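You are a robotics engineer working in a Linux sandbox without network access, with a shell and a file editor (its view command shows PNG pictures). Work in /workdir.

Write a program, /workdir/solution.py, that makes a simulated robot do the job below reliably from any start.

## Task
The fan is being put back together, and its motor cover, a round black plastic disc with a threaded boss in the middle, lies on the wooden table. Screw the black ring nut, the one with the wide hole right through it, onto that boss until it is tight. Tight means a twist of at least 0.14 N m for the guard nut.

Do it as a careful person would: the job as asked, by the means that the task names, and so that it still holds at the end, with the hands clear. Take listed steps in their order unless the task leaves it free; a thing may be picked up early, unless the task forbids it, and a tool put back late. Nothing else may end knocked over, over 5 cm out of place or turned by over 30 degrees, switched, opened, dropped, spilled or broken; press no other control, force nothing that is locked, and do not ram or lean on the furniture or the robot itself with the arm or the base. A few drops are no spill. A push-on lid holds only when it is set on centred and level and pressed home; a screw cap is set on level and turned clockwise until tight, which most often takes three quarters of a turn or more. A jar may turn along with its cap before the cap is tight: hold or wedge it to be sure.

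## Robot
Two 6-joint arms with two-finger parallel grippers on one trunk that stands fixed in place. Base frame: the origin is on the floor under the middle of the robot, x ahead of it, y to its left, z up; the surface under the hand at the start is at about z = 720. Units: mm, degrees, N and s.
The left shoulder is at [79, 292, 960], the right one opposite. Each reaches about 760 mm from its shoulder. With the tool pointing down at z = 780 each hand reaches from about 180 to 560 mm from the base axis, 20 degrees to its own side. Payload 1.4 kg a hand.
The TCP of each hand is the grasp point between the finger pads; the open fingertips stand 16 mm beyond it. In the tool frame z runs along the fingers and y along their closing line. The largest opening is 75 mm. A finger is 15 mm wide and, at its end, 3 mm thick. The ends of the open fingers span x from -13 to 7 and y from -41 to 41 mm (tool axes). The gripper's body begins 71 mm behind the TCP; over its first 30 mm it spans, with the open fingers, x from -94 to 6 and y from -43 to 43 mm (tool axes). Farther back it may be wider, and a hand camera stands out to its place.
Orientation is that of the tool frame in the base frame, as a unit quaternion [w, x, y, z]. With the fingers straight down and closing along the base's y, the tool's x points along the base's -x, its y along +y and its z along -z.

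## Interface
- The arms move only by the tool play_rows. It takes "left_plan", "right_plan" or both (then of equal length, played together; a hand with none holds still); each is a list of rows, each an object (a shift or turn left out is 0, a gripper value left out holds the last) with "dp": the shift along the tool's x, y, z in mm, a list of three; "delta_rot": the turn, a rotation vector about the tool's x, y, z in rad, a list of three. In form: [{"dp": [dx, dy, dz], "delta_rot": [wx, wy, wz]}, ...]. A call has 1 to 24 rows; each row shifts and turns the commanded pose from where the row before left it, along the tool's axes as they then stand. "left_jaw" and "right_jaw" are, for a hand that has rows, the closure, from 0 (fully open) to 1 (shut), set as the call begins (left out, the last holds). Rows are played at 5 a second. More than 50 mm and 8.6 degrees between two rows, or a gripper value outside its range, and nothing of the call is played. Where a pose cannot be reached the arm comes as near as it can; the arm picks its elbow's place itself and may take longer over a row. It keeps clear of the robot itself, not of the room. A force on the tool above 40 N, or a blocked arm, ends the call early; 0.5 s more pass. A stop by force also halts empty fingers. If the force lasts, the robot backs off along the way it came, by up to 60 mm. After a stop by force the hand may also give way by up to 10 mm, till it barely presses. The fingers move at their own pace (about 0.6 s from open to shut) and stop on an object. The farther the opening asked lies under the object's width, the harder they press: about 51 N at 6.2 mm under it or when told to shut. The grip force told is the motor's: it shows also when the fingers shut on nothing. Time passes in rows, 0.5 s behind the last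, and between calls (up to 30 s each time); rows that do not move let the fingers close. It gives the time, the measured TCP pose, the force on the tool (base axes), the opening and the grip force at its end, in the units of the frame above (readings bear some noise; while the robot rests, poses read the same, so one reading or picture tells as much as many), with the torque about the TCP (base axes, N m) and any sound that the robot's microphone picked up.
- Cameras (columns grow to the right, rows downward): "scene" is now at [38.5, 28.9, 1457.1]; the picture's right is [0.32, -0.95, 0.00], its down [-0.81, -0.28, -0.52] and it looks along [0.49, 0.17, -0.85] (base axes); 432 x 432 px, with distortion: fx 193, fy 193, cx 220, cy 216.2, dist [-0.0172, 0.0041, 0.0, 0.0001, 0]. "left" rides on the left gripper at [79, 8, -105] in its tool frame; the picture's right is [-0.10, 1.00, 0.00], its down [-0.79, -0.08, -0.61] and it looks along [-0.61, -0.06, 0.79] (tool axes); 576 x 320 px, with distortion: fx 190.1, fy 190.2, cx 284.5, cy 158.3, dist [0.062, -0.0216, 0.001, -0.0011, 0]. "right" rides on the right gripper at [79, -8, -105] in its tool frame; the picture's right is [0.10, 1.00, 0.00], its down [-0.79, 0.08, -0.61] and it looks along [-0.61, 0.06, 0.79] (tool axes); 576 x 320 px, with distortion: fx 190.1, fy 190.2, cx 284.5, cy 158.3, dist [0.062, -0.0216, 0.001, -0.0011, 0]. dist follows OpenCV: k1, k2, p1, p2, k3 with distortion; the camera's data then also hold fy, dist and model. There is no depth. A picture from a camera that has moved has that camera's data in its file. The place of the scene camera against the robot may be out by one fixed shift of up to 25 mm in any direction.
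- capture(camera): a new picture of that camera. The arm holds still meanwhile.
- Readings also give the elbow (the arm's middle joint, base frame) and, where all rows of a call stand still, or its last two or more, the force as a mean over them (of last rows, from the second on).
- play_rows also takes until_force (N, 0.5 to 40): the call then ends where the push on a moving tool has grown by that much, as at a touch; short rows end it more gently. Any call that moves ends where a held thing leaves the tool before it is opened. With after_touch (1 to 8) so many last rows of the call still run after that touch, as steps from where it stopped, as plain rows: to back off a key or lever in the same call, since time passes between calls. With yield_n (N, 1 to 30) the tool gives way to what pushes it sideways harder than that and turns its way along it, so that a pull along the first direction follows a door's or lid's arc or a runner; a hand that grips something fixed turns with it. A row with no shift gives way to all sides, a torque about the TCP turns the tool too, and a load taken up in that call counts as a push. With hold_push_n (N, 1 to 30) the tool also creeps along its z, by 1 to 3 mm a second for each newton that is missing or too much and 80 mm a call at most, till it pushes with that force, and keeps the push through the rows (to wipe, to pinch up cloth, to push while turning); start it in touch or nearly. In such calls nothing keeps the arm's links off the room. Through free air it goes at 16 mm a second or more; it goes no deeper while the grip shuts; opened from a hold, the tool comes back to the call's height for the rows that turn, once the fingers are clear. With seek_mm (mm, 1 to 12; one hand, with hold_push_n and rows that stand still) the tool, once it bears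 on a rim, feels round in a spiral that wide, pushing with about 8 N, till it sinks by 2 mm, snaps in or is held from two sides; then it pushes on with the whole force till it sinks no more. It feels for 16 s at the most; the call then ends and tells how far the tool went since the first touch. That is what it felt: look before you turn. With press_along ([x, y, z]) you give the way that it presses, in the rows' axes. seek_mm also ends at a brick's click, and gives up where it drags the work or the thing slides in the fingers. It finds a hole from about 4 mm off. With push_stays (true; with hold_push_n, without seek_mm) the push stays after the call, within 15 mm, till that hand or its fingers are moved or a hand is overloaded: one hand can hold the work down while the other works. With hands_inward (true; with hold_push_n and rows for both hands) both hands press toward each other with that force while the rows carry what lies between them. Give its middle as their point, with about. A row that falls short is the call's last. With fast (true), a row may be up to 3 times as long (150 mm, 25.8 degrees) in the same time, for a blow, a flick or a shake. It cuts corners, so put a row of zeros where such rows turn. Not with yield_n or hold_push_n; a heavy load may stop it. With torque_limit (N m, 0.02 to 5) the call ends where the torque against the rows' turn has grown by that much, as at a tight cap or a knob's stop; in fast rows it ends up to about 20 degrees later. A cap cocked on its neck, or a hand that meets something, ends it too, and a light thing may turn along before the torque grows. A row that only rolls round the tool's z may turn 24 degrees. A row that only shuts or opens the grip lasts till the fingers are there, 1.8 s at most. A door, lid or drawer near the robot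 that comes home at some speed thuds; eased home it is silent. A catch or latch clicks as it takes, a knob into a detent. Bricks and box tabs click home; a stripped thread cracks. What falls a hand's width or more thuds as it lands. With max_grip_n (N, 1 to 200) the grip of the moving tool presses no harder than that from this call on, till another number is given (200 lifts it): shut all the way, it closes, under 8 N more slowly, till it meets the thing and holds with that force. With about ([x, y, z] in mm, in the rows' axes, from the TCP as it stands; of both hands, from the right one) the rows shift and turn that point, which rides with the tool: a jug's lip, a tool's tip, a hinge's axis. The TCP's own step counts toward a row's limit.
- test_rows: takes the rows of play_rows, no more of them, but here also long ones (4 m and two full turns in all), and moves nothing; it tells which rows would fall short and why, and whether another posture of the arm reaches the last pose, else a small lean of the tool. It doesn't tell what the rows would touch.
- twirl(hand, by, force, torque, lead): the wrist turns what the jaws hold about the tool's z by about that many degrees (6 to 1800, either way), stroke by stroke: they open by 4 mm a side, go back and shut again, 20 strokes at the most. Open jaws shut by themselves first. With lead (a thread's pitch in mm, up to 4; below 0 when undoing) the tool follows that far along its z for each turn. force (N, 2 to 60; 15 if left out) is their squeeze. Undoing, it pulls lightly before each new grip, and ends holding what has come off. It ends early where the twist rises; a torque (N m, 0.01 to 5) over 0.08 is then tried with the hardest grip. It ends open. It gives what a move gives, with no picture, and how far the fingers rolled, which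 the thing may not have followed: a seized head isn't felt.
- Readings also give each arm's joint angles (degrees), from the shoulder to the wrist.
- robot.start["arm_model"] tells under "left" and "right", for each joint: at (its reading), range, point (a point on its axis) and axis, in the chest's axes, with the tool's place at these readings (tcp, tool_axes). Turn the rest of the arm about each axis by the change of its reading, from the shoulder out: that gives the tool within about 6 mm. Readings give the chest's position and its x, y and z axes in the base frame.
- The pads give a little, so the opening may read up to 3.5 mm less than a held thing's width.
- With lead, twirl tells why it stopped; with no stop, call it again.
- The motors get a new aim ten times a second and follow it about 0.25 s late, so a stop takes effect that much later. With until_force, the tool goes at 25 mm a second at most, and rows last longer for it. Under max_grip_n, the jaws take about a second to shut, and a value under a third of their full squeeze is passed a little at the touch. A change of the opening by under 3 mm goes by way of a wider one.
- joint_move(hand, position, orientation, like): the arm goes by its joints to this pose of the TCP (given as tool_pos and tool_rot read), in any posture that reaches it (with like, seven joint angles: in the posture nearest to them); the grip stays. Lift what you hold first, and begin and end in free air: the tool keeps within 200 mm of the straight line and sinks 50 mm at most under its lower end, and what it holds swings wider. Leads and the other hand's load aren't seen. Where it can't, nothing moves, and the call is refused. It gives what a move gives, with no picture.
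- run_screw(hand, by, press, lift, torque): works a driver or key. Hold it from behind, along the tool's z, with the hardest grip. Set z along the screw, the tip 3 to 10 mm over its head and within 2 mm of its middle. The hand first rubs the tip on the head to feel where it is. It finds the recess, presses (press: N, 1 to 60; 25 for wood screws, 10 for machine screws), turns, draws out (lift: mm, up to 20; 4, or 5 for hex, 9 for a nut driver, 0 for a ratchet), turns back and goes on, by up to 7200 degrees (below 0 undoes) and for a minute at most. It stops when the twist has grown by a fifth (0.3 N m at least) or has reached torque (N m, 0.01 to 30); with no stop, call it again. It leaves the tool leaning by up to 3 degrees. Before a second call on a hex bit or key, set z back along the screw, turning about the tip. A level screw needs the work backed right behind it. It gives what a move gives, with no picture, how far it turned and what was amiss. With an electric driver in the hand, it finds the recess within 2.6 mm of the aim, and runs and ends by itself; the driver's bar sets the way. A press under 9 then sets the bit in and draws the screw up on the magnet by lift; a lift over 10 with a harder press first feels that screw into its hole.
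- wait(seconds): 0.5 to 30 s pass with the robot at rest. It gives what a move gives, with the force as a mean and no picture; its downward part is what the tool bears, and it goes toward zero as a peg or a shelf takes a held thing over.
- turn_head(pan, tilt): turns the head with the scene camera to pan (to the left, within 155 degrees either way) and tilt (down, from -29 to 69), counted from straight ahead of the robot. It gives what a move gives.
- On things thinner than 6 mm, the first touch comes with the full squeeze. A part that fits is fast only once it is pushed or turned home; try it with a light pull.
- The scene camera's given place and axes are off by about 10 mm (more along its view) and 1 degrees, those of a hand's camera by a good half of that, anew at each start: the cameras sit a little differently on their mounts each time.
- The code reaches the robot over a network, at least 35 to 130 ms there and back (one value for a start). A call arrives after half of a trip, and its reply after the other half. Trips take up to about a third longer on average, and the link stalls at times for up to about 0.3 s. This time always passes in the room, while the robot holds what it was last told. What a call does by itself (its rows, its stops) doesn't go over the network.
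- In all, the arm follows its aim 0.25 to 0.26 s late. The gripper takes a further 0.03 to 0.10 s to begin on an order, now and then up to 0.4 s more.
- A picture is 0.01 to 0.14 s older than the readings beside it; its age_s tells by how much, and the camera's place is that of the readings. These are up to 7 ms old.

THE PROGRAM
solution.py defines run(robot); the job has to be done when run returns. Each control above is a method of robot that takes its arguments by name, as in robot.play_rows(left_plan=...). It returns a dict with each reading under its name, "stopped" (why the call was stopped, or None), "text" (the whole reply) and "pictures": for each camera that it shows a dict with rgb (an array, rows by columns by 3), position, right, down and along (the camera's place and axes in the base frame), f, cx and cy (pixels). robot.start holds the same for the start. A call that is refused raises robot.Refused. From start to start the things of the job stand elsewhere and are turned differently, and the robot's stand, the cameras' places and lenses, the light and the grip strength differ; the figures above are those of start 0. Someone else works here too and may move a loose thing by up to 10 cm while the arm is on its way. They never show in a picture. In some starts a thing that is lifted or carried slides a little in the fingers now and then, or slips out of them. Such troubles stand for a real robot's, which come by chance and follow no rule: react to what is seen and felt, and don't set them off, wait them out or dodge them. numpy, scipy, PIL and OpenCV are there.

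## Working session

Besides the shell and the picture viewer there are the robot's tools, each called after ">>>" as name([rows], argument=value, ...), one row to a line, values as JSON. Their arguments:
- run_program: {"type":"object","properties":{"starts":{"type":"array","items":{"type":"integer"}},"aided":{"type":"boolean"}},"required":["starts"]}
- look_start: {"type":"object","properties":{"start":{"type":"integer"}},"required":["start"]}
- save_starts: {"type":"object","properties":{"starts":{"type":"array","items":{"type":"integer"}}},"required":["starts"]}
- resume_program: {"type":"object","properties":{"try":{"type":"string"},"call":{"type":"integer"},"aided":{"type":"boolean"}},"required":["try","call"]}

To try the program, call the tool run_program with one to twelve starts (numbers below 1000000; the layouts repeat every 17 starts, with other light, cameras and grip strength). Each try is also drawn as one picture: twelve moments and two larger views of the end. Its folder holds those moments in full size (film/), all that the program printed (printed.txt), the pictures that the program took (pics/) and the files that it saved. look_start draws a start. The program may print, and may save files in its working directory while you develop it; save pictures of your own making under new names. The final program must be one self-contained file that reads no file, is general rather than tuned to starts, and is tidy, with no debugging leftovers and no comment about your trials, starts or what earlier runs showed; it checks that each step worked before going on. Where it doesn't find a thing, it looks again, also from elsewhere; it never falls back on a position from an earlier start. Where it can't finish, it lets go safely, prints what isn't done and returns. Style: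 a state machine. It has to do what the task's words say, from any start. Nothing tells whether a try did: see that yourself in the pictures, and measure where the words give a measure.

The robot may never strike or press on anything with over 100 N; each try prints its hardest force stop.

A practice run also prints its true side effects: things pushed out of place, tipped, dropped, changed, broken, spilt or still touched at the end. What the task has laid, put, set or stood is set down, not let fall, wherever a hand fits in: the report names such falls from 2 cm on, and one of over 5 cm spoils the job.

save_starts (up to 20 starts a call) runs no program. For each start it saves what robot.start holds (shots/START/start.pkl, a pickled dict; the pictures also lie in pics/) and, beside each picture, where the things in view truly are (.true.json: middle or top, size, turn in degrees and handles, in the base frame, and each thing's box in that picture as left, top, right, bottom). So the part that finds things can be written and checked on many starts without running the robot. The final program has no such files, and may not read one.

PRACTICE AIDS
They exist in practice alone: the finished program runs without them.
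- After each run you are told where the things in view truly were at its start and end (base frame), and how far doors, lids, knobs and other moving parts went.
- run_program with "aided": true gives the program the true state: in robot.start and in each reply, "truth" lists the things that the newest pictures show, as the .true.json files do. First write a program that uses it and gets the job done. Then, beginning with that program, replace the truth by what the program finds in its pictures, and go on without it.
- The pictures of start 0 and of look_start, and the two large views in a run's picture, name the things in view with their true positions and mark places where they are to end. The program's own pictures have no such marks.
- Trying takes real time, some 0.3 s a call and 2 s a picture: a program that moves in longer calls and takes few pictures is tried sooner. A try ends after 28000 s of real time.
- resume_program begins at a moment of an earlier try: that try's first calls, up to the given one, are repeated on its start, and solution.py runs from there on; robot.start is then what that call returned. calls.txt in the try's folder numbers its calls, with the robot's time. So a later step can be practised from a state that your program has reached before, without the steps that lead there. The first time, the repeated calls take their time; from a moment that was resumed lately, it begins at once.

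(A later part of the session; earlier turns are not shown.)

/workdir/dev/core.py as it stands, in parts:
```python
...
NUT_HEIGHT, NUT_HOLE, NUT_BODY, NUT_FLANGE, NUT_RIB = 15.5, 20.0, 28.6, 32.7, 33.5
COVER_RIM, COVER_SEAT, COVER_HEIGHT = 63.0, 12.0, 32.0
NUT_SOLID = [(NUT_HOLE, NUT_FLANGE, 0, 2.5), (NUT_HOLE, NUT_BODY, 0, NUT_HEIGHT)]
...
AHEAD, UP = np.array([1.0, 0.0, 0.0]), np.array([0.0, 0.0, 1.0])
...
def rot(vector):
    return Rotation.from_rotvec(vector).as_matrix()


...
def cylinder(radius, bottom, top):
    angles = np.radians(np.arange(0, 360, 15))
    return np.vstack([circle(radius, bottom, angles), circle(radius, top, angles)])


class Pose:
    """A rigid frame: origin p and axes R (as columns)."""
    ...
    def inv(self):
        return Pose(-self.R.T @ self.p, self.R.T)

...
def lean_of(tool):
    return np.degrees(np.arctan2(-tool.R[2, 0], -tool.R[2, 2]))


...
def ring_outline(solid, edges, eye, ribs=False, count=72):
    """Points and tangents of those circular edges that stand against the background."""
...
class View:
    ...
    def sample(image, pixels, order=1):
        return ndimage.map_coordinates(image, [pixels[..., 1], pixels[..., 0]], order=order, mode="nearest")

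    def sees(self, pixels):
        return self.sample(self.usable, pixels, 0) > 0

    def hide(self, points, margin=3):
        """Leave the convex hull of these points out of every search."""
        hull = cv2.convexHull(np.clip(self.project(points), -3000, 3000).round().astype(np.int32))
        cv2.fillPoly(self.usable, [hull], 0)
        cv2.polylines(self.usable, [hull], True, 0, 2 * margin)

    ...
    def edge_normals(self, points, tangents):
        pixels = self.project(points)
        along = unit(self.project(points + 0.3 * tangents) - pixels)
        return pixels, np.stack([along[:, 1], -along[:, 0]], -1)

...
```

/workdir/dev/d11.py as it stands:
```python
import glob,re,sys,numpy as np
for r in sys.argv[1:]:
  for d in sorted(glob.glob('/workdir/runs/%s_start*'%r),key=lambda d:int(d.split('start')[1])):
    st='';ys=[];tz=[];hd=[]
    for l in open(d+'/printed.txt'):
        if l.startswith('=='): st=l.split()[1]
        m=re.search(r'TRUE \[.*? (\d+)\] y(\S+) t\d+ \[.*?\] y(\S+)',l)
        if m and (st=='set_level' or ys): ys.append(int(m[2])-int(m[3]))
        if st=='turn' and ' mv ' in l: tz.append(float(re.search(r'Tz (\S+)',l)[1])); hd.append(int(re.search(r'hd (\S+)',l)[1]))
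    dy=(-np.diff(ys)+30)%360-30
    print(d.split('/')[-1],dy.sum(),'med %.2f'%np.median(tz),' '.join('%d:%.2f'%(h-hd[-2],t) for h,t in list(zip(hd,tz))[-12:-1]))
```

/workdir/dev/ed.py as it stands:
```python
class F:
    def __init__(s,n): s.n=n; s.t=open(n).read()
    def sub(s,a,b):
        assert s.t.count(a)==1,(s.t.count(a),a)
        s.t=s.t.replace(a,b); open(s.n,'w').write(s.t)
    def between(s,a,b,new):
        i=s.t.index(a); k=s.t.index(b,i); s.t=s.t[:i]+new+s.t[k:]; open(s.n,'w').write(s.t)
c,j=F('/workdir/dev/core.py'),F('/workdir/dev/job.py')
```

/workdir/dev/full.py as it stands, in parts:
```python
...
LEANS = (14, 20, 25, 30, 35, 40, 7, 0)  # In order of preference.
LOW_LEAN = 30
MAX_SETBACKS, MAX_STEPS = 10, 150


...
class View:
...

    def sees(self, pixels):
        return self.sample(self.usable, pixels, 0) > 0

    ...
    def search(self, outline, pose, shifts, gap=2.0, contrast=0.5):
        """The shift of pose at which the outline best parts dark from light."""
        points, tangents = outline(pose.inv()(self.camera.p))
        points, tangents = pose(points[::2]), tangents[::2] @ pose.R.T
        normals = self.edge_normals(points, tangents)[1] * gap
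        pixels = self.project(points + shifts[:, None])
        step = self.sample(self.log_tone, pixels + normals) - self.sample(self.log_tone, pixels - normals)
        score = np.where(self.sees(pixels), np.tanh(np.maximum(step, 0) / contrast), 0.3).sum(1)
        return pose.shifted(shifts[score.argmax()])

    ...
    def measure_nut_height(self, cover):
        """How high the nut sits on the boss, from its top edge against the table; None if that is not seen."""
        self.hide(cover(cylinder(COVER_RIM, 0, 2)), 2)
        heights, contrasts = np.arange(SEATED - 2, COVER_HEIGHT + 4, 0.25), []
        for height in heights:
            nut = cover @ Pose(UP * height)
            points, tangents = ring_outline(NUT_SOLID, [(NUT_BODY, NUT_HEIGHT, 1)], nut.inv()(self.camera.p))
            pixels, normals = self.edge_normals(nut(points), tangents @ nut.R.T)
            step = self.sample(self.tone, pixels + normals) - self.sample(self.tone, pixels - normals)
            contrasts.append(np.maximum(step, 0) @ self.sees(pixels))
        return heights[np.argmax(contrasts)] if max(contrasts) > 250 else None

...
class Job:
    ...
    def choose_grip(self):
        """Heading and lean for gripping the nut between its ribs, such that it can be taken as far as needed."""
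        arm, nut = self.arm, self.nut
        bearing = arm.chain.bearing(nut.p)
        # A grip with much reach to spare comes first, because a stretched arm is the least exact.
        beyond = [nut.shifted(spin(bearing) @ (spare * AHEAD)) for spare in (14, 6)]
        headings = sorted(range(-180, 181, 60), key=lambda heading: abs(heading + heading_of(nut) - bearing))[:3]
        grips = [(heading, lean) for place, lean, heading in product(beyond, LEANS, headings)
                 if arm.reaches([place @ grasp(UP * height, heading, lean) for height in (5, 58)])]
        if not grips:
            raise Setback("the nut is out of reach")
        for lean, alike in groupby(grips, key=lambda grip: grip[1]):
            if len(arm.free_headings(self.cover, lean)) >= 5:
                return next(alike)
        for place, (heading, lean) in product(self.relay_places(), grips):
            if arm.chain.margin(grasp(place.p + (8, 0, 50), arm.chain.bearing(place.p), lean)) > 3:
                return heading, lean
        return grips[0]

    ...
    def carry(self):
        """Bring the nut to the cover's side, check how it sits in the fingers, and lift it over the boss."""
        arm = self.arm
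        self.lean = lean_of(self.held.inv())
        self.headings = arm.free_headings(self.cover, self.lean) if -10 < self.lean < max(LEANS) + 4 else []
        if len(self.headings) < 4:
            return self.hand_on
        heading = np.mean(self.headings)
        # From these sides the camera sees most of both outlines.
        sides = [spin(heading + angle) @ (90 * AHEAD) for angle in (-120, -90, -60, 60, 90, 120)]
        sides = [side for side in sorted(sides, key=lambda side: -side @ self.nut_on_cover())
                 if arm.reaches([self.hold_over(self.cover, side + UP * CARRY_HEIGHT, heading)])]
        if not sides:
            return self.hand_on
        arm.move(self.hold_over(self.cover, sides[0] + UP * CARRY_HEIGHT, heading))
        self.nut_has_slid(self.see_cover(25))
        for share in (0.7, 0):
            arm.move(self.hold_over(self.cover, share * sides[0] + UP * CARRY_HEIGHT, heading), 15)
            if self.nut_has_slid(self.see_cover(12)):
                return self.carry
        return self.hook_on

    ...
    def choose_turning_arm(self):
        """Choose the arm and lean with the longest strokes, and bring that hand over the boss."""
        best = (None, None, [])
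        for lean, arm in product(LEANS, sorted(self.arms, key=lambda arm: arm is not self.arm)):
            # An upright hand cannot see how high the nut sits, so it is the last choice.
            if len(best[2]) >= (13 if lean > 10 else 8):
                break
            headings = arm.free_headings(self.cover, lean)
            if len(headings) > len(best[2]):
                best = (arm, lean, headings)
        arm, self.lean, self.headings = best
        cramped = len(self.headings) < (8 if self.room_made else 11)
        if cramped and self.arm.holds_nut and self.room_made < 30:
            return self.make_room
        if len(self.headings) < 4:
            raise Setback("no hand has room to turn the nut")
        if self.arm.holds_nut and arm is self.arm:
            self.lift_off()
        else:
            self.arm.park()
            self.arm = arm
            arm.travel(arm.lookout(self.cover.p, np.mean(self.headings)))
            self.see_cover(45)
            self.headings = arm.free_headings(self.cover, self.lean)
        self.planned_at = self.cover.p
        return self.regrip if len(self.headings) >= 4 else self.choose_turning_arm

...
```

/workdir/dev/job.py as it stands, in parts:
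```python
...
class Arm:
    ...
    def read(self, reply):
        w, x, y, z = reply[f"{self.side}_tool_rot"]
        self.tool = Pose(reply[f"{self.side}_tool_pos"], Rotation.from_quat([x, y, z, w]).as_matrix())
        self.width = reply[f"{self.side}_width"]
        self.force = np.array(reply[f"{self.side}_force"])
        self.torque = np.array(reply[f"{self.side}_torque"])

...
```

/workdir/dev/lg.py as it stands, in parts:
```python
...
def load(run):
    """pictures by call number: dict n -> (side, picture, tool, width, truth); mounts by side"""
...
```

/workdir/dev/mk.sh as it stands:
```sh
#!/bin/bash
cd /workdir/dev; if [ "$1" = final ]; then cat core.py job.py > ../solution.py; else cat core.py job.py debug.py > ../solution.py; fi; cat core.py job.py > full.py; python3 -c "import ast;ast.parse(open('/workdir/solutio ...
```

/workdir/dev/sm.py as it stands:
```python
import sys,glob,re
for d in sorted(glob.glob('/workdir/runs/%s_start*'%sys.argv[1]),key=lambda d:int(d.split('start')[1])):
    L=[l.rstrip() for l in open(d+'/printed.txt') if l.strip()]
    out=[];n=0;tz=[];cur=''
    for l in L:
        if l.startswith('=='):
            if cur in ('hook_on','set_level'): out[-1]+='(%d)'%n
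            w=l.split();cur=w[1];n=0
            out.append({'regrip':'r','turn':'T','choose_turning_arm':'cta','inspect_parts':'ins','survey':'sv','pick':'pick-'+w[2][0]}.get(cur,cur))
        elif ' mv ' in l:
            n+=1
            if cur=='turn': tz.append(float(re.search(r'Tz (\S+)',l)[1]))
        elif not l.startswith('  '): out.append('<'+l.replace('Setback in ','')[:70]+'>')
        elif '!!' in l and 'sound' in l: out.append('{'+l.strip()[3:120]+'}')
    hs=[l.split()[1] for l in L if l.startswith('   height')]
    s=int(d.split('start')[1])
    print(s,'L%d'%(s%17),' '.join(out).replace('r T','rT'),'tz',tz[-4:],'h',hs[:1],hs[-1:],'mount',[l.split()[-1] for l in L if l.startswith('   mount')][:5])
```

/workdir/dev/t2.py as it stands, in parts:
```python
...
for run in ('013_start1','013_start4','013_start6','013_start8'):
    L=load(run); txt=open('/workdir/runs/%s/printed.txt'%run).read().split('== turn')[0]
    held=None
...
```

>>> run_program(starts=[18,86,35,52,91,19,97,21], aided=true)

```text
start 18: the program ran to its end; ended at 651 s after 1393 calls; force stops 0; side effects: none; picture: runs/029_start18/film.png
truly, at the start (base frame, mm): motor cover middle [267.0, 42.0, 736.0], turned 91.0 degrees; grease brush middle [343.0, 272.0, 724.0], turned -45.0 degrees; spinner nut middle [481.0, 226.0, 733.0], turned -45.0 degrees; steel parts dish middle [537.0, 141.0, 733.0], turned -45.0 degrees; small oil cup middle [297.0, 368.0, 734.0], turned -45.0 degrees; guard nut middle [566.0, -71.0, 728.0], turned -45.0 degrees; left table drawer middle [322.0, 120.0, 611.0], slid to 0.0 (shut 0.0, open 300.0); rim ring clip middle [360.0, 479.0, 727.0], turned to 80.0 degrees (shut 0.0, open 80.0)
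truly, at the end (base frame, mm): motor cover middle [258.0, 33.0, 736.0], turned 88.0 degrees; small oil cup middle [297.0, 368.0, 734.0], turned -45.0 degrees; grease brush middle [343.0, 272.0, 724.0], turned -45.0 degrees; spinner nut middle [481.0, 226.0, 733.0], turned -45.0 degrees; guard nut middle [258.0, 33.0, 743.0], turned -125.0 degrees; steel parts dish middle [537.0, 141.0, 733.0], turned -45.0 degrees; left table drawer middle [322.0, 120.0, 611.0], slid to 0.0 (shut 0.0, open 300.0)
truly, parts that move: left table drawer slides from 0 (shut) to 300 (open) mm: 0 at the start, 0 to 0 on the way, 0 at the end; rim ring clip turns from 0 (shut) to 80 (open) degrees: 80 at the start, 80 to 80 on the way, 80 at the end

start 86: the program ran to its end; ended at 355 s after 598 calls; force stops 0; side effects: none; picture: runs/029_start86/film.png
truly, at the start (base frame, mm): motor cover middle [267.0, 42.0, 736.0], turned 91.0 degrees; spinner nut middle [481.0, 226.0, 733.0], turned -45.0 degrees; grease brush middle [342.0, 272.0, 724.0], turned -45.0 degrees; steel parts dish middle [537.0, 142.0, 733.0], turned -45.0 degrees; small oil cup middle [297.0, 368.0, 734.0], turned -45.0 degrees; left table drawer middle [322.0, 120.0, 611.0], slid to 0.0 (shut 0.0, open 300.0); guard nut middle [566.0, -70.0, 728.0], turned -45.0 degrees; rim ring clip middle [360.0, 480.0, 727.0], turned to 80.0 degrees (shut 0.0, open 80.0)
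truly, at the end (base frame, mm): motor cover middle [279.0, 38.0, 736.0], turned 88.0 degrees; small oil cup middle [297.0, 368.0, 734.0], turned -45.0 degrees; grease brush middle [342.0, 272.0, 724.0], turned -45.0 degrees; rim ring clip middle [360.0, 480.0, 727.0], turned to 80.0 degrees (shut 0.0, open 80.0); spinner nut middle [481.0, 226.0, 733.0], turned -45.0 degrees; guard nut middle [279.0, 38.0, 743.0], turned -126.0 degrees; steel parts dish middle [537.0, 142.0, 733.0], turned -45.0 degrees; left table drawer middle [322.0, 120.0, 611.0], slid to 0.0 (shut 0.0, open 300.0)
truly, parts that move: left table drawer slides from 0 (shut) to 300 (open) mm: 0 at the start, 0 to 0 on the way, 0 at the end; rim ring clip turns from 0 (shut) to 80 (open) degrees: 80 at the start, 80 to 80 on the way, 80 at the end; right table drawer slides from 0 (shut) to 300 (open) mm: 0 at the start, 0 to 0 on the way, 0 at the end

start 35: the program ran to its end; ended at 508 s after 952 calls; force stops 0; side effects: none; picture: runs/029_start35/film.png
truly, at the start (base frame, mm): motor cover middle [267.0, 42.0, 736.0], turned 91.0 degrees; grease brush middle [343.0, 272.0, 724.0], turned -45.0 degrees; spinner nut middle [481.0, 226.0, 733.0], turned -45.0 degrees; steel parts dish middle [537.0, 141.0, 733.0], turned -45.0 degrees; guard nut middle [566.0, -71.0, 728.0], turned -45.0 degrees; left table drawer middle [322.0, 120.0, 611.0], slid to 0.0 (shut 0.0, open 300.0); small oil cup middle [297.0, 368.0, 734.0], turned -45.0 degrees; right table drawer middle [643.0, -202.0, 611.0], slid to 0.0 (shut 0.0, open 300.0); rim ring clip middle [360.0, 479.0, 727.0], turned to 80.0 degrees (shut 0.0, open 80.0)
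truly, at the end (base frame, mm): motor cover middle [273.0, 30.0, 736.0], turned 92.0 degrees; small oil cup middle [297.0, 368.0, 734.0], turned -45.0 degrees; grease brush middle [343.0, 272.0, 724.0], turned -45.0 degrees; rim ring clip middle [360.0, 479.0, 727.0], turned to 80.0 degrees (shut 0.0, open 80.0); spinner nut middle [481.0, 226.0, 733.0], turned -45.0 degrees; guard nut middle [273.0, 30.0, 743.0], turned -122.0 degrees; steel parts dish middle [537.0, 141.0, 733.0], turned -45.0 degrees; left table drawer middle [322.0, 120.0, 611.0], slid to 0.0 (shut 0.0, open 300.0)
truly, parts that move: left table drawer slides from 0 (shut) to 300 (open) mm: 0 at the start, 0 to 0 on the way, 0 at the end; right table drawer slides from 0 (shut) to 300 (open) mm: 0 at the start, 0 to 0 on the way, 0 at the end; rim ring clip turns from 0 (shut) to 80 (open) degrees: 80 at the start, 80 to 80 on the way, 80 at the end

start 52: the program ran to its end; ended at 524 s after 978 calls; force stops 0; side effects: none; picture: runs/029_start52/film.png
truly, at the start (base frame, mm): motor cover middle [267.0, 42.0, 736.0], turned 91.0 degrees; spinner nut middle [481.0, 226.0, 733.0], turned -45.0 degrees; grease brush middle [343.0, 272.0, 724.0], turned -45.0 degrees; steel parts dish middle [537.0, 141.0, 733.0], turned -45.0 degrees; small oil cup middle [297.0, 368.0, 734.0], turned -45.0 degrees; left table drawer middle [322.0, 120.0, 611.0], slid to 0.0 (shut 0.0, open 300.0); guard nut middle [566.0, -71.0, 728.0], turned -45.0 degrees; rim ring clip middle [360.0, 479.0, 727.0], turned to 80.0 degrees (shut 0.0, open 80.0)
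truly, at the end (base frame, mm): motor cover middle [260.0, 33.0, 736.0], turned 91.0 degrees; small oil cup middle [297.0, 368.0, 734.0], turned -45.0 degrees; grease brush middle [343.0, 272.0, 724.0], turned -45.0 degrees; rim ring clip middle [360.0, 479.0, 727.0], turned to 80.0 degrees (shut 0.0, open 80.0); spinner nut middle [481.0, 226.0, 733.0], turned -45.0 degrees; guard nut middle [260.0, 33.0, 743.0], turned -119.0 degrees; steel parts dish middle [537.0, 141.0, 733.0], turned -45.0 degrees; left table drawer middle [322.0, 120.0, 611.0], slid to 0.0 (shut 0.0, open 300.0)
truly, parts that move: left table drawer slides from 0 (shut) to 300 (open) mm: 0 at the start, 0 to 0 on the way, 0 at the end; rim ring clip turns from 0 (shut) to 80 (open) degrees: 80 at the start, 80 to 80 on the way, 80 at the end

start 91: the program ran to its end; ended at 279 s after 299 calls; force stops 0; side effects: none; picture: runs/029_start91/film.png
truly, at the start (base frame, mm): motor cover middle [470.0, 85.0, 736.0], turned 132.0 degrees; grease brush middle [343.0, 343.0, 724.0], turned -45.0 degrees; guard nut middle [566.0, 0.0, 728.0], turned -45.0 degrees; spinner nut middle [481.0, 297.0, 733.0], turned -45.0 degrees; steel parts dish middle [537.0, 212.0, 733.0], turned -45.0 degrees; left table drawer middle [322.0, 191.0, 611.0], slid to 0.0 (shut 0.0, open 300.0); small oil cup middle [297.0, 438.0, 734.0], turned -45.0 degrees; right table drawer middle [643.0, -131.0, 611.0], slid to 0.0 (shut 0.0, open 300.0)
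truly, at the end (base frame, mm): motor cover middle [466.0, 84.0, 736.0], turned 130.0 degrees; grease brush middle [343.0, 343.0, 724.0], turned -45.0 degrees; small oil cup middle [297.0, 438.0, 734.0], turned -45.0 degrees; spinner nut middle [481.0, 297.0, 733.0], turned -45.0 degrees; steel parts dish middle [537.0, 212.0, 733.0], turned -45.0 degrees; rim ring clip middle [360.0, 550.0, 727.0], turned to 80.0 degrees (shut 0.0, open 80.0); guard nut middle [466.0, 84.0, 743.0], turned 139.0 degrees; left table drawer middle [322.0, 191.0, 611.0], slid to 0.0 (shut 0.0, open 300.0)
truly, parts that move: left table drawer slides from 0 (shut) to 300 (open) mm: 0 at the start, 0 to 0 on the way, 0 at the end; right table drawer slides from 0 (shut) to 300 (open) mm: 0 at the start, 0 to 0 on the way, 0 at the end; rim ring clip turns from 0 (shut) to 80 (open) degrees: 80 at the start, 80 to 80 on the way, 80 at the end

start 19: the program ran to its end; ended at 364 s after 422 calls; force stops 0; side effects: none; picture: runs/029_start19/film.png
truly, at the start (base frame, mm): motor cover middle [547.0, 146.0, 736.0], turned -1.0 degrees; guard nut middle [550.0, -150.0, 728.0], turned -90.0 degrees; small oil cup middle [670.0, 350.0, 734.0], turned -90.0 degrees; grease brush middle [634.0, 250.0, 724.0], turned -90.0 degrees
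truly, at the end (base frame, mm): motor cover middle [540.0, 146.0, 736.0], turned -5.0 degrees; guard nut middle [540.0, 146.0, 743.0], turned 104.0 degrees; right table drawer middle [512.0, -298.0, 611.0], slid to 0.0 (shut 0.0, open 300.0); grease brush middle [634.0, 250.0, 724.0], turned -90.0 degrees; left table drawer middle [512.0, 157.0, 611.0], slid to 0.0 (shut 0.0, open 300.0); small oil cup middle [670.0, 350.0, 734.0], turned -90.0 degrees
truly, parts that move: left table drawer slides from 0 (shut) to 300 (open) mm: 0 at the start, 0 to 0 on the way, 0 at the end; right table drawer slides from 0 (shut) to 300 (open) mm: 0 at the start, 0 to 0 on the way, 0 at the end; rim ring clip turns from 0 (shut) to 80 (open) degrees: 80 at the start, 80 to 80 on the way, 80 at the end

start 97: the program ran to its end; ended at 313 s after 330 calls; force stops 0; side effects: none; picture: runs/029_start97/film.png
truly, at the start (base frame, mm): motor cover middle [301.0, 103.0, 736.0], turned 96.0 degrees; grease brush middle [343.0, 272.0, 724.0], turned -45.0 degrees; spinner nut middle [481.0, 226.0, 733.0], turned -45.0 degrees; steel parts dish middle [537.0, 141.0, 733.0], turned -45.0 degrees; guard nut middle [566.0, -71.0, 728.0], turned -45.0 degrees; small oil cup middle [297.0, 368.0, 734.0], turned -45.0 degrees; rim ring clip middle [360.0, 479.0, 727.0], turned to 80.0 degrees (shut 0.0, open 80.0)
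truly, at the end (base frame, mm): motor cover middle [299.0, 96.0, 736.0], turned 94.0 degrees; small oil cup middle [297.0, 368.0, 734.0], turned -45.0 degrees; grease brush middle [343.0, 272.0, 724.0], turned -45.0 degrees; guard nut middle [299.0, 96.0, 743.0], turned -150.0 degrees; spinner nut middle [481.0, 226.0, 733.0], turned -45.0 degrees; rim ring clip middle [360.0, 479.0, 727.0], turned to 80.0 degrees (shut 0.0, open 80.0); steel parts dish middle [537.0, 141.0, 733.0], turned -45.0 degrees; left table drawer middle [322.0, 120.0, 611.0], slid to 0.0 (shut 0.0, open 300.0)
truly, parts that move: rim ring clip turns from 0 (shut) to 80 (open) degrees: 80 at the start, 80 to 80 on the way, 80 at the end; left table drawer slides from 0 (shut) to 300 (open) mm: 0 at the start, 0 to 0 on the way, 0 at the end

start 21: the program ran to its end; ended at 319 s after 339 calls; force stops 0; side effects: none; picture: runs/029_start21/film.png
truly, at the start (base frame, mm): motor cover middle [305.0, -11.0, 736.0], turned 63.0 degrees; grease brush middle [343.0, 272.0, 724.0], turned -45.0 degrees; spinner nut middle [481.0, 226.0, 733.0], turned -45.0 degrees; steel parts dish middle [537.0, 141.0, 733.0], turned -45.0 degrees; small oil cup middle [297.0, 368.0, 734.0], turned -45.0 degrees; left table drawer middle [322.0, 120.0, 611.0], slid to 0.0 (shut 0.0, open 300.0); guard nut middle [566.0, -71.0, 728.0], turned -45.0 degrees; rim ring clip middle [360.0, 479.0, 727.0], turned to 80.0 degrees (shut 0.0, open 80.0); right table drawer middle [643.0, -202.0, 611.0], slid to 0.0 (shut 0.0, open 300.0)
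truly, at the end (base frame, mm): motor cover middle [304.0, -17.0, 736.0], turned 61.0 degrees; small oil cup middle [297.0, 368.0, 734.0], turned -45.0 degrees; grease brush middle [343.0, 272.0, 724.0], turned -45.0 degrees; rim ring clip middle [360.0, 479.0, 727.0], turned to 80.0 degrees (shut 0.0, open 80.0); spinner nut middle [481.0, 226.0, 733.0], turned -45.0 degrees; guard nut middle [304.0, -17.0, 743.0], turned -136.0 degrees; steel parts dish middle [537.0, 141.0, 733.0], turned -45.0 degrees; left table drawer middle [322.0, 120.0, 611.0], slid to 0.0 (shut 0.0, open 300.0)
truly, parts that move: left table drawer slides from 0 (shut) to 300 (open) mm: 0 at the start, 0 to 0 on the way, 0 at the end; rim ring clip turns from 0 (shut) to 80 (open) degrees: 80 at the start, 80 to 80 on the way, 80 at the end; right table drawer slides from 0 (shut) to 300 (open) mm: 0 at the start, 0 to 0 on the way, 0 at the end
```

```bash
cd /workdir/dev; python3 sm.py 029 | sed 's/<Done: the nut is screwed down tight on the cover.>//; s/ mount.*//'; python3 d11.py 029 | cut -c1-25; grep -v "^ *$" ../runs/029_start18/printed.txt | awk '/== regrip/{n++} n==3||n==4' | cut -c1-190
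```

```text
18 L1 sv ins pick-r carry hook_on(4) set_level(1) T cta rT rT rT rT rT rT rT <turn: right hand out of reach, approached as far as the arm can> recover sv cta rT rT rT rT rT rT rT rT rT <turn: the nut does not run down the thread> recover sv search_cover cta rT finish  tz [-0.05, 0.23, 0.38, 0.04] h ['21.25'] ['15.25']
19 L2 sv ins pick-r carry hand_on put_down sv ins pick-l carry hook_on(6) set_level(1) T cta rT rT rT rT rT finish  tz [0.28, 0.4, 0.47, 0.03] h ['20.75'] ['15.25']
21 L4 sv ins pick-r carry hook_on(4) set_level(1) T cta rT rT rT rT rT rT rT rT finish  tz [0.29, 0.4, 0.43, -0.03] h ['21.25'] ['15.0']
35 L1 sv ins pick-r carry hook_on(4) set_level(1) T cta rT rT rT rT rT rT rT rT rT rT rT rT rT rT cta make_room cta rT finish  tz [0.24, 0.44, 0.48, 0.0] h ['21.25'] ['15.25']
52 L1 sv ins pick-r carry hook_on(4) set_level(1) T cta rT rT rT rT rT rT rT rT rT rT rT <turn: right hand out of reach, approached as far as the arm can> recover sv cta rT rT rT rT rT finish  tz [0.35, 0.44, 0.46, 0.01] h ['21.0'] ['15.5']
86 L1 sv ins pick-r carry hook_on(4) set_level(1) T cta make_room cta rT rT rT rT rT rT rT rT finish  tz [0.29, 0.43, 0.38, -0.02] h ['21.25'] ['15.5']
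91 L6 sv ins pick-l carry hook_on(5) set_level(1) T cta rT rT rT rT rT finish  tz [0.27, 0.42, 0.48, -0.01] h ['21.0'] ['15.25']
97 L12 sv ins pick-r carry hook_on(5) set_level(1) T cta rT rT rT rT rT rT rT finish  tz [0.28, 0.45, 0.47, 0.04] h ['21.5'] ['15.5']
029_start18 900 med 0.09 
029_start19 901 med 0.08 
029_start21 900 med 0.07 
029_start35 900 med 0.10 
029_start52 900 med 0.09 
029_start86 900 med 0.09 
029_start91 900 med 0.08 
029_start97 900 med 0.09 
== regrip right 139.9 cpu 4
   #410 mv r 141.9 [265.1  35.9 746.6] hd 59 e [ 0.4 -0.2  0.7] [ 0.3 -0.4  0.1] F [0.9, 1.7, -0.1] Tz -0.03 w 74.7
   #411 mv r 143.3 [265.2  35.  776.2] hd 59 e [ 0.3 -1.2  0.3] [-0.3  0.1  0.2] F [-0.2, -0.3, -4.1] Tz 0.0 w 74.7
   #412 mv r 145.9 [266.3  38.1 778.3] hd 118 e [-0.1  0.1  0.1] [-0.   0.3 -0.4] F [-2.6, -3.5, 0.0] Tz -0.02 w 74.7
   #413 cover [265.9  36.1 720.6] [0.9 0.6] h-0 s1.00 v0.73 GRIP [-0.4  1.2 58. ] TRUE [265  39 748] y-121 t0 [265  39 736] y92 t0
   #414 mv r 147.5 [265.9  37.  767.8] hd 119 e [-0.7  0.4  0.2] [ 0.2 -0.1 -0. ] F [-0.5, 0.9, 1.6] Tz -0.02 w 74.7
   #415 mv r 148.8 [265.2  36.8 757.2] hd 119 e [-1.3  0.3 -1.4] [ 0.1 -0.  -0.1] F [-0.3, -1.2, 1.6] Tz 0.01 w 74.7
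   #416 cover [265.7  36.6 720.3] [1.  0.5] h-0 s1.00 v0.73 GRIP [-1.3 -0.5 36.8] TRUE [265  39 748] y-121 t0 [265  39 736] y92 t0
   #417 mv r 150.2 [265.8  36.7 750. ] hd 119 e [-0.5 -0.1  0.7] [-0.1 -0.  -0.1] F [-1.5, -1.3, 1.6] Tz 0.0 w 74.7
   #418 mv r 152.0 [266.   36.3 749.7] hd 119 e [-0.2 -0.5  0.4] [-0.1  0.1  0.3] F [-2.8, -2.0, 1.8] Tz -0.01 w 58.7
   #419 cover [264.9  35.7 720.8] [1.2 0.6] h-0 s1.00 v0.79 GRIP [ 0.2 -0.  28.9] TRUE [264  39 749] y-121 t0 [264  39 736] y92 t0
== turn right 152.0 cpu 5
   #420 mv r 153.8 [264.7  33.7 747. ] hd 120 e [-1.  -2.1 -2.5] [-0.4 -0.2  0.8] F [-0.5, 0.8, 20.2] Tz 0.05 w 58.7
   #421 mv r 155.2 [264.7  34.5 747.3] hd 105 e [-1.  -1.4 -2.2] [-0.2 -0.3  1. ] F [0.1, -1.1, 20.1] Tz 0.1 w 58.7
   #422 mv r 156.6 [264.3  34.6 746.8] hd 90 e [-1.3 -1.2 -2.6] [-0.3 -0.3  1.3] F [-0.8, -1.7, 20.6] Tz 0.13 w 58.7
   #423 mv r 158.1 [264.5  34.5 746.8] hd 75 e [-1.2 -1.3 -2.5] [ 0.1 -0.4  1. ] F [0.0, 1.6, 19.2] Tz 0.07 w 58.7
   #424 mv r 159.6 [264.6  34.8 746.8] hd 60 e [-1.1 -1.  -2.4] [-0.  -0.4  1.3] F [-0.6, 1.9, 19.4] Tz 0.09 w 58.7
   #425 mv r 161.0 [264.4  34.9 746.8] hd 60 e [-1.2 -1.  -2.4] [-0.  -0.4  1.2] F [-0.2, 0.9, 20.3] Tz 0.14 w 58.7
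   #426 mv r 162.6 [264.3  37.4 748.9] hd 60 e [-0.1  2.4  2.1] [ 0.6 -0.4  0.5] F [1.5, 2.3, -1.2] Tz -0.04 w 58.7
   #427 cover [263.9  37.3 720.5] [0.6 0.4] h-0 s1.00 v0.79 GRIP [ 0.1 -0.1 28.3] TRUE [264  38 748] y180 t0 [264  38 736] y92 t0
   height 20.0 TRUE [264  38 748] y180 t0 [264  38 736] y92 t0
== regrip right 162.6 cpu 5
   #428 mv r 164.4 [263.7  36.1 748.5] hd 60 e [-0.7  1.2  1.7] [ 0.3 -0.2  0.4] F [1.0, 1.6, -0.2] Tz 0.04 w 74.7
   #429 mv r 166.0 [264.7  35.9 777.7] hd 60 e [0.1 0.9 0.9] [-0.5  0.3  0.5] F [0.2, 0.1, -2.7] Tz -0.01 w 74.7
   #430 mv r 168.7 [265.5  36.3 776.9] hd 120 e [ 1.1 -1.4 -1.4] [-0.  -0.1  0.1] F [-2.5, -3.6, 0.4] Tz -0.06 w 74.7
   #431 cover [264.8  35.1 720.6] [1.  0.6] h-0 s1.00 v0.73 GRIP [-0.7  0.6 56.5] TRUE [264  38 748] y180 t0 [264  38 736] y92 t0
   #432 mv r 170.2 [266.2  35.7 767.7] hd 120 e [0.6 0.  0.3] [ 0.2 -0.  -0.1] F [-0.9, 0.6, 2.6] Tz -0.06 w 74.7
   #433 mv r 171.5 [266.   36.  758.1] hd 120 e [ 0.4  0.4 -0.3] [ 0.3 -0.2 -0.2] F [-0.5, 1.0, 1.4] Tz 0.0 w 74.7
   #434 cover [264.5  35.4 720.4] [1.  0.5] h-0 s1.00 v0.73 GRIP [ 0.4 -0.2 37.7] TRUE [264  38 748] y180 t0 [264  38 736] y92 t0
   #435 mv r 172.9 [263.2  34.7 749. ] hd 120 e [-1.8 -0.9 -0.2] [-0.1  0.3  0.2] F [-0.6, -0.3, 1.0] Tz 0.0 w 74.7
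   #436 mv r 174.7 [264.6  35.5 748.8] hd 120 e [-0.4 -0.1 -0.4] [-0.2  0.3  0. ] F [-1.9, -2.9, 1.9] Tz -0.01 w 58.6
   #437 cover [263.3  35.9 720.5] [1.1 0.7] h0 s1.00 v0.79 GRIP [ 0.7 -1.  28.3] TRUE [263  38 748] y180 t0 [263  38 736] y92 t0
== turn right 174.7 cpu 5
   #438 mv r 176.5 [264.6  33.3 746.7] hd 121 e [ 0.1 -1.8 -2. ] [-0.6 -0.   0.4] F [-2.1, -2.6, 23.6] Tz 0.01 w 58.6
   #439 mv r 178.0 [263.1  33.8 746.4] hd 105 e [-1.2 -1.3 -2.2] [-0.1 -0.2  0.1] F [1.1, 1.3, 19.1] Tz 0.07 w 58.6
   #440 mv r 179.4 [262.8  33.6 746.3] hd 91 e [-1.1 -1.4 -2.2] [-0.1 -0.1  0.6] F [-0.7, -0.5, 20.2] Tz 0.12 w 58.6
   #441 mv r 180.8 [262.9  33.5 746.1] hd 76 e [-0.7 -1.5 -2.3] [-0.1 -0.2  0.9] F [0.8, -0.8, 19.2] Tz 0.1 w 58.6
   #442 mv r 182.2 [262.5  33.6 745.8] hd 61 e [-0.8 -1.6 -2.6] [ 0.  -0.1  0.8] F [-1.2, -1.2, 19.9] Tz 0.11 w 58.6
   #443 mv r 183.7 [261.9  33.8 746.2] hd 59 e [-1.4 -1.4 -2.1] [ 0.  -0.3  0.9] F [0.4, 0.7, 18.8] Tz 0.11 w 58.6
   #444 mv r 185.3 [263.3  36.3 748. ] hd 59 e [1.3 2.4 1.7] [ 0.8 -0.5  0.1] F [0.3, 0.9, -1.2] Tz 0.01 w 58.6
   #445 cover [262.9  37.2 720.3] [0.5 0.4] h-0 s0.99 v0.80 GRIP [-0.4 -1.1 27.7] TRUE [263  38 748] y119 t0 [263  38 736] y92 t0
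   height 19.5 TRUE [263  38 748] y119 t0 [263  38 736] y92 t0
```

```bash
cd /workdir/dev && grep -v "^ *$" ../runs/029_start18/printed.txt | grep -B5 "does not run down" | cut -c1-190; grep -E "height" ../runs/029_start18/printed.txt | sed -E 's/ *height (\S+) TRUE \[[0-9 ]+ ([0-9]+)\].*y.*y.*/\1:\2/' | tr '\n' ' '; grep "free right" ../runs/029_start18/printed.txt | tr -s ' ' | sed 's/free right//' | tr '\n' ';'
```

```text
   #961 mv r 530.1 [258.   28.5 739.2] hd 116 e [-1.9 -3.  -3.8] [-0.3 -0.1  0.4] F [3.3, 0.4, 18.9] Tz 0.38 w 59.1
   #962 mv r 531.6 [257.9  28.  739. ] hd 115 e [-2.  -3.6 -4. ] [-0.3 -0.1  0.3] F [3.6, 0.8, 17.9] Tz 0.39 w 59.1
   #963 mv r 533.2 [260.5  31.  742. ] hd 114 e [2.6 2.9 3. ] [ 0.9 -0.  -0.2] F [0.2, 0.2, 0.9] Tz -0.05 w 59.1
   #964 cover [258.8  32.3 719. ] [1.  0.5] h-0 s0.98 v0.92 GRIP [ 0.7 -1.3 22.8] TRUE [259  33 743] y-125 t0 [259  33 736] y88 t0
   height 35.25 TRUE [259  33 743] y-125 t0 [259  33 736] y88 t0
Setback in turn: the nut does not run down the thread
21.25:749 20.75:749 20.25:748 20.0:748 19.5:748 19.0:747 18.75:747 18.5:747 17.75:746 17.5:746 17.0:745 16.5:745 16.25:744 15.75:744 15.25:743 35.25:743 15.25:743   25 [ 68.5 158.5];  25 [ 58.5 158.5];  14 [ 48.5 118.5];  20 [ 58.5 168.5];  25 [ 58.5 158.5];  30 [ 68.5 158.5];  35 [ 68.5 158.5];  40 [ 68.5 148.5];  14 [58.9 98.9];  20 [68.9 98.9];  25 [68.9 98.9];  30 [68.9 98.9];  35 [ 78.9 158.9];  40 [ 88.9 148.9];  35 [ 78.8 158.8];  30 [68.7 98.7];  10 [58.7 98.7];  14 [58.9 98.9];  20 [58.9 98.9];  25 [68.9 98.9];  30 [ 68.9 158.9];  35 [ 68.9 158.9];  40 [ 68.9 148.9];  30 [ 78.7 158.7];
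```

```bash
cd /workdir/dev && cat > d10.py <<'E'
from lg import *
import glob
from multiprocessing import Pool
hs=np.arange(13,36,.25)
def work(run):
    V=load(run); L=open('/workdir/runs/%s/printed.txt'%run).read().split('\n'); out=[]
    for a,b in zip(L,L[1:]):
        if not b.startswith('   height'): continue
        m=re.match(r'\s+#(\d+) cover \[(.*?)\] \[(.*?)\]',a); n=int(m[1]); t=np.radians(list(map(float,m[3].split())))
        C=Pose(list(map(float,m[2].split())),rot([-t[1],t[0],0])); w=V(n); true=w.truth['guard nut']['centre'][2]-728
        w.hide(C(cylinder(COVER_RIM,0,2)),2); c=[]
        for h in hs:
            nut=C@Pose(UP*h); p,t=ring_outline(NUT_SOLID,[(NUT_BODY,NUT_HEIGHT,1)],nut.inv()(w.camera.p))
            px,nr=w.edge_normals(nut(p),t@nut.R.T); S=w.sees(px)
            d=lambda im,k=1: np.maximum(w.sample(im,px+k*nr)-w.sample(im,px-k*nr),0)
            c.append((d(w.log_tone)@S,d(w.tone)@S,np.sqrt(d(w.log_tone)*d(w.tone))@S,d(w.tone)@(S&(d(w.brown,2)>0.02))))
        out.append((true,np.array(c),lean_of(w.tool),run,n))
    return out
runs=[d.split('/')[-1] for r in ('019','021','025','027','028','029') for d in glob.glob('/workdir/runs/%s_start*'%r)]
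R=sum(Pool(2).map(work,runs),[]); R=[r for r in R if r[2]>8]; print(len(R))
for k,name in enumerate(('log','lin','geo','lin+brown')):
    e=np.array([hs[c[:,k].argmax()]-t for t,c,*_ in R])
    lo=np.array([np.max(c[hs<t-2.7,k],initial=0)/c[abs(hs-t)<1.3,k].max() for t,c,*_ in R]); hi=np.array([np.max(c[hs>t+2.7,k],initial=0)/c[abs(hs-t)<1.3,k].max() for t,c,*_ in R])
    print(name,np.percentile(e,[0,1,50,99,100]),'rival low',np.sort(lo)[-4:],'high',np.sort(hi)[-4:],'min peak %.1f'%min(c[:,k].max() for t,c,*_ in R))
E
python3 d10.py
```

```text
403
log [-4.   -3.25 -0.5   0.25  0.5 ] rival low [1.55 1.55 1.62 1.8 ] high [0.52 0.52 0.54 0.67] min peak 7.3
lin [-1.   -0.75  0.    0.75 20.25] rival low [0.75 0.76 0.81 0.86] high [0.93 0.95 0.97 1.13] min peak 418.5
geo [-3.25 -2.25 -0.25  0.5   0.75] rival low [1.11 1.14 1.21 1.28] high [0.71 0.71 0.72 0.92] min peak 57.2
lin+brown [-1.  -1.   0.   0.5  1. ] rival low [0.75 0.76 0.81 0.86] high [0.18 0.19 0.21 0.26] min peak 418.5
```

```bash
cd /workdir/dev && python3 - <<'E'
from ed import *
c.sub('''            step = self.sample(self.tone, pixels + normals) - self.sample(self.tone, pixels - normals)
            contrasts.append(np.maximum(step, 0) @ self.sees(pixels))
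''','''            against_wood = self.sees(pixels) & (self.rise(self.brown, pixels, 2 * normals) > 0.02)
            contrasts.append(self.rise(self.tone, pixels, normals) @ against_wood)
''')
c.sub('''        step = self.sample(self.log_tone, pixels + normals) - self.sample(self.log_tone, pixels - normals)
        score = np.where(self.sees(pixels), np.tanh(np.maximum(step, 0) / contrast), 0.3).sum(1)
''','''        score = np.where(self.sees(pixels), np.tanh(self.rise(self.log_tone, pixels, normals) / contrast), 0.3).sum(1)
''')
c.sub('''    def sees(self, pixels):''','''    def rise(self, image, pixels, way):
        """How much the image rises across these pixels in that direction."""
        return np.maximum(self.sample(image, pixels + way) - self.sample(image, pixels - way), 0)

    def sees(self, pixels):''')
j.sub("(8 if self.room_made else 11)","(SHORT_STROKE if self.room_made else LONG_STROKE)")
j.sub("(13 if lean > 10 else 8)","(LONG_STROKE if lean > 10 else SHORT_STROKE)")
j.sub("if len(self.headings) < 4:\n            raise","if len(self.headings) < LEAST_STROKE:\n            raise")
j.sub("if len(self.headings) < 4:\n            return","if len(self.headings) < LEAST_STROKE:\n            return")
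j.sub("if len(self.headings) >= 4 else","if len(self.headings) >= LEAST_STROKE else")
j.sub("lean)) >= 5:","lean)) > LEAST_STROKE:")
c.sub("LOW_LEAN = 30\n","LOW_LEAN = 30\nLEAST_STROKE, SHORT_STROKE, LONG_STROKE = 4, 8, 13  # Counts of free headings, 10 degrees apart.\n")
E
./mk.sh; awk 'length>120' full.py
```

```text
(no output)
```

>>> run_program(starts=[18,35,52,69,1,36], aided=true)

```text
start 18: the program ran to its end; ended at 375 s after 602 calls; force stops 0; side effects: none; picture: runs/030_start18/film.png
truly, at the start (base frame, mm): motor cover middle [267.0, 42.0, 736.0], turned 91.0 degrees; grease brush middle [343.0, 272.0, 724.0], turned -45.0 degrees; spinner nut middle [481.0, 226.0, 733.0], turned -45.0 degrees; steel parts dish middle [537.0, 141.0, 733.0], turned -45.0 degrees; small oil cup middle [297.0, 368.0, 734.0], turned -45.0 degrees; guard nut middle [566.0, -71.0, 728.0], turned -45.0 degrees; left table drawer middle [322.0, 120.0, 611.0], slid to 0.0 (shut 0.0, open 300.0); rim ring clip middle [360.0, 479.0, 727.0], turned to 80.0 degrees (shut 0.0, open 80.0)
truly, at the end (base frame, mm): motor cover middle [273.0, 33.0, 736.0], turned 92.0 degrees; small oil cup middle [297.0, 368.0, 734.0], turned -45.0 degrees; grease brush middle [343.0, 272.0, 724.0], turned -45.0 degrees; rim ring clip middle [360.0, 479.0, 727.0], turned to 80.0 degrees (shut 0.0, open 80.0); spinner nut middle [481.0, 226.0, 733.0], turned -45.0 degrees; guard nut middle [273.0, 33.0, 743.0], turned -116.0 degrees; steel parts dish middle [537.0, 141.0, 733.0], turned -45.0 degrees; left table drawer middle [322.0, 120.0, 611.0], slid to 0.0 (shut 0.0, open 300.0)
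truly, parts that move: left table drawer slides from 0 (shut) to 300 (open) mm: 0 at the start, 0 to 0 on the way, 0 at the end; rim ring clip turns from 0 (shut) to 80 (open) degrees: 80 at the start, 80 to 80 on the way, 80 at the end

start 35: the program ran to its end; ended at 370 s after 598 calls; force stops 0; side effects: none; picture: runs/030_start35/film.png
truly, at the start (base frame, mm): motor cover middle [267.0, 42.0, 736.0], turned 91.0 degrees; grease brush middle [343.0, 272.0, 724.0], turned -45.0 degrees; spinner nut middle [481.0, 226.0, 733.0], turned -45.0 degrees; steel parts dish middle [537.0, 141.0, 733.0], turned -45.0 degrees; guard nut middle [566.0, -71.0, 728.0], turned -45.0 degrees; left table drawer middle [322.0, 120.0, 611.0], slid to 0.0 (shut 0.0, open 300.0); small oil cup middle [297.0, 368.0, 734.0], turned -45.0 degrees; right table drawer middle [643.0, -202.0, 611.0], slid to 0.0 (shut 0.0, open 300.0); rim ring clip middle [360.0, 479.0, 727.0], turned to 80.0 degrees (shut 0.0, open 80.0)
truly, at the end (base frame, mm): motor cover middle [279.0, 41.0, 736.0], turned 87.0 degrees; small oil cup middle [297.0, 368.0, 734.0], turned -45.0 degrees; grease brush middle [343.0, 272.0, 724.0], turned -45.0 degrees; rim ring clip middle [360.0, 479.0, 727.0], turned to 80.0 degrees (shut 0.0, open 80.0); spinner nut middle [481.0, 226.0, 733.0], turned -45.0 degrees; guard nut middle [279.0, 41.0, 743.0], turned -128.0 degrees; steel parts dish middle [537.0, 141.0, 733.0], turned -45.0 degrees; left table drawer middle [322.0, 120.0, 611.0], slid to 0.0 (shut 0.0, open 300.0)
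truly, parts that move: left table drawer slides from 0 (shut) to 300 (open) mm: 0 at the start, 0 to 0 on the way, 0 at the end; right table drawer slides from 0 (shut) to 300 (open) mm: 0 at the start, 0 to 0 on the way, 0 at the end; rim ring clip turns from 0 (shut) to 80 (open) degrees: 80 at the start, 80 to 80 on the way, 80 at the end

start 52: the program ran to its end; ended at 362 s after 596 calls; force stops 0; side effects: none; picture: runs/030_start52/film.png
truly, at the start (base frame, mm): motor cover middle [267.0, 42.0, 736.0], turned 91.0 degrees; spinner nut middle [481.0, 226.0, 733.0], turned -45.0 degrees; grease brush middle [343.0, 272.0, 724.0], turned -45.0 degrees; steel parts dish middle [537.0, 141.0, 733.0], turned -45.0 degrees; small oil cup middle [297.0, 368.0, 734.0], turned -45.0 degrees; left table drawer middle [322.0, 120.0, 611.0], slid to 0.0 (shut 0.0, open 300.0); guard nut middle [566.0, -71.0, 728.0], turned -45.0 degrees; rim ring clip middle [360.0, 479.0, 727.0], turned to 80.0 degrees (shut 0.0, open 80.0)
truly, at the end (base frame, mm): motor cover middle [280.0, 33.0, 736.0], turned 88.0 degrees; small oil cup middle [297.0, 368.0, 734.0], turned -45.0 degrees; grease brush middle [343.0, 272.0, 724.0], turned -45.0 degrees; rim ring clip middle [360.0, 479.0, 727.0], turned to 80.0 degrees (shut 0.0, open 80.0); spinner nut middle [481.0, 226.0, 733.0], turned -45.0 degrees; guard nut middle [280.0, 33.0, 743.0], turned -126.0 degrees; steel parts dish middle [537.0, 141.0, 733.0], turned -45.0 degrees; left table drawer middle [322.0, 120.0, 611.0], slid to 0.0 (shut 0.0, open 300.0)
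truly, parts that move: left table drawer slides from 0 (shut) to 300 (open) mm: 0 at the start, 0 to 0 on the way, 0 at the end; rim ring clip turns from 0 (shut) to 80 (open) degrees: 80 at the start, 80 to 80 on the way, 80 at the end

start 69: the program ran to its end; ended at 335 s after 620 calls; force stops 0; side effects: none; picture: runs/030_start69/film.png
truly, at the start (base frame, mm): motor cover middle [267.0, 42.0, 736.0], turned 91.0 degrees; grease brush middle [342.0, 272.0, 724.0], turned -45.0 degrees; spinner nut middle [481.0, 226.0, 733.0], turned -45.0 degrees; small oil cup middle [297.0, 368.0, 734.0], turned -45.0 degrees; steel parts dish middle [537.0, 142.0, 733.0], turned -45.0 degrees; guard nut middle [566.0, -70.0, 728.0], turned -45.0 degrees; left table drawer middle [322.0, 120.0, 611.0], slid to 0.0 (shut 0.0, open 300.0)
truly, at the end (base frame, mm): motor cover middle [279.0, 25.0, 736.0], turned 92.0 degrees; small oil cup middle [297.0, 368.0, 734.0], turned -45.0 degrees; grease brush middle [342.0, 272.0, 724.0], turned -45.0 degrees; rim ring clip middle [360.0, 480.0, 727.0], turned to 80.0 degrees (shut 0.0, open 80.0); spinner nut middle [481.0, 226.0, 733.0], turned -45.0 degrees; guard nut middle [279.0, 25.0, 743.0], turned -121.0 degrees; steel parts dish middle [537.0, 142.0, 733.0], turned -45.0 degrees; left table drawer middle [322.0, 120.0, 611.0], slid to 0.0 (shut 0.0, open 300.0)
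truly, parts that move: left table drawer slides from 0 (shut) to 300 (open) mm: 0 at the start, 0 to 0 on the way, 0 at the end; rim ring clip turns from 0 (shut) to 80 (open) degrees: 80 at the start, 80 to 80 on the way, 80 at the end; right table drawer slides from 0 (shut) to 300 (open) mm: 0 at the start, 0 to 0 on the way, 0 at the end

start 1: the program ran to its end; ended at 336 s after 597 calls; force stops 0; side effects: none; picture: runs/030_start1/film.png
truly, at the start (base frame, mm): motor cover middle [267.0, 42.0, 736.0], turned 91.0 degrees; grease brush middle [343.0, 272.0, 724.0], turned -45.0 degrees; guard nut middle [566.0, -71.0, 728.0], turned -45.0 degrees; spinner nut middle [481.0, 226.0, 733.0], turned -45.0 degrees; steel parts dish middle [537.0, 141.0, 733.0], turned -45.0 degrees; small oil cup middle [297.0, 368.0, 734.0], turned -45.0 degrees; rim ring clip middle [360.0, 479.0, 727.0], turned to 80.0 degrees (shut 0.0, open 80.0)
truly, at the end (base frame, mm): motor cover middle [278.0, 26.0, 736.0], turned 92.0 degrees; small oil cup middle [297.0, 368.0, 734.0], turned -45.0 degrees; grease brush middle [343.0, 272.0, 724.0], turned -45.0 degrees; rim ring clip middle [360.0, 479.0, 727.0], turned to 80.0 degrees (shut 0.0, open 80.0); spinner nut middle [481.0, 226.0, 733.0], turned -45.0 degrees; guard nut middle [278.0, 26.0, 743.0], turned -122.0 degrees; steel parts dish middle [537.0, 141.0, 733.0], turned -45.0 degrees; left table drawer middle [322.0, 120.0, 611.0], slid to 0.0 (shut 0.0, open 300.0)
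truly, parts that move: rim ring clip turns from 0 (shut) to 80 (open) degrees: 80 at the start, 80 to 80 on the way, 80 at the end; left table drawer slides from 0 (shut) to 300 (open) mm: 0 at the start, 0 to 0 on the way, 0 at the end

start 36: the program ran to its end; ended at 348 s after 419 calls; force stops 0; side effects: none; picture: runs/030_start36/film.png
truly, at the start (base frame, mm): motor cover middle [547.0, 146.0, 736.0], turned -1.0 degrees; guard nut middle [550.0, -150.0, 728.0], turned -90.0 degrees; grease brush middle [634.0, 250.0, 724.0], turned -90.0 degrees; left table drawer middle [512.0, 157.0, 611.0], slid to 0.0 (shut 0.0, open 300.0); spinner nut middle [700.0, 120.0, 733.0], turned -90.0 degrees; small oil cup middle [670.0, 350.0, 734.0], turned -90.0 degrees; steel parts dish middle [680.0, 20.0, 733.0], turned -90.0 degrees; right table drawer middle [512.0, -298.0, 611.0], slid to 0.0 (shut 0.0, open 300.0)
truly, at the end (base frame, mm): motor cover middle [554.0, 140.0, 736.0], turned -1.0 degrees; guard nut middle [554.0, 140.0, 743.0], turned 107.0 degrees; right table drawer middle [512.0, -298.0, 611.0], slid to 0.0 (shut 0.0, open 300.0); grease brush middle [634.0, 250.0, 724.0], turned -90.0 degrees; left table drawer middle [512.0, 157.0, 611.0], slid to 0.0 (shut 0.0, open 300.0); small oil cup middle [670.0, 350.0, 734.0], turned -90.0 degrees
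truly, parts that move: left table drawer slides from 0 (shut) to 300 (open) mm: 0 at the start, 0 to 0 on the way, 0 at the end; right table drawer slides from 0 (shut) to 300 (open) mm: 0 at the start, 0 to 0 on the way, 0 at the end; rim ring clip turns from 0 (shut) to 80 (open) degrees: 80 at the start, 80 to 80 on the way, 80 at the end
```

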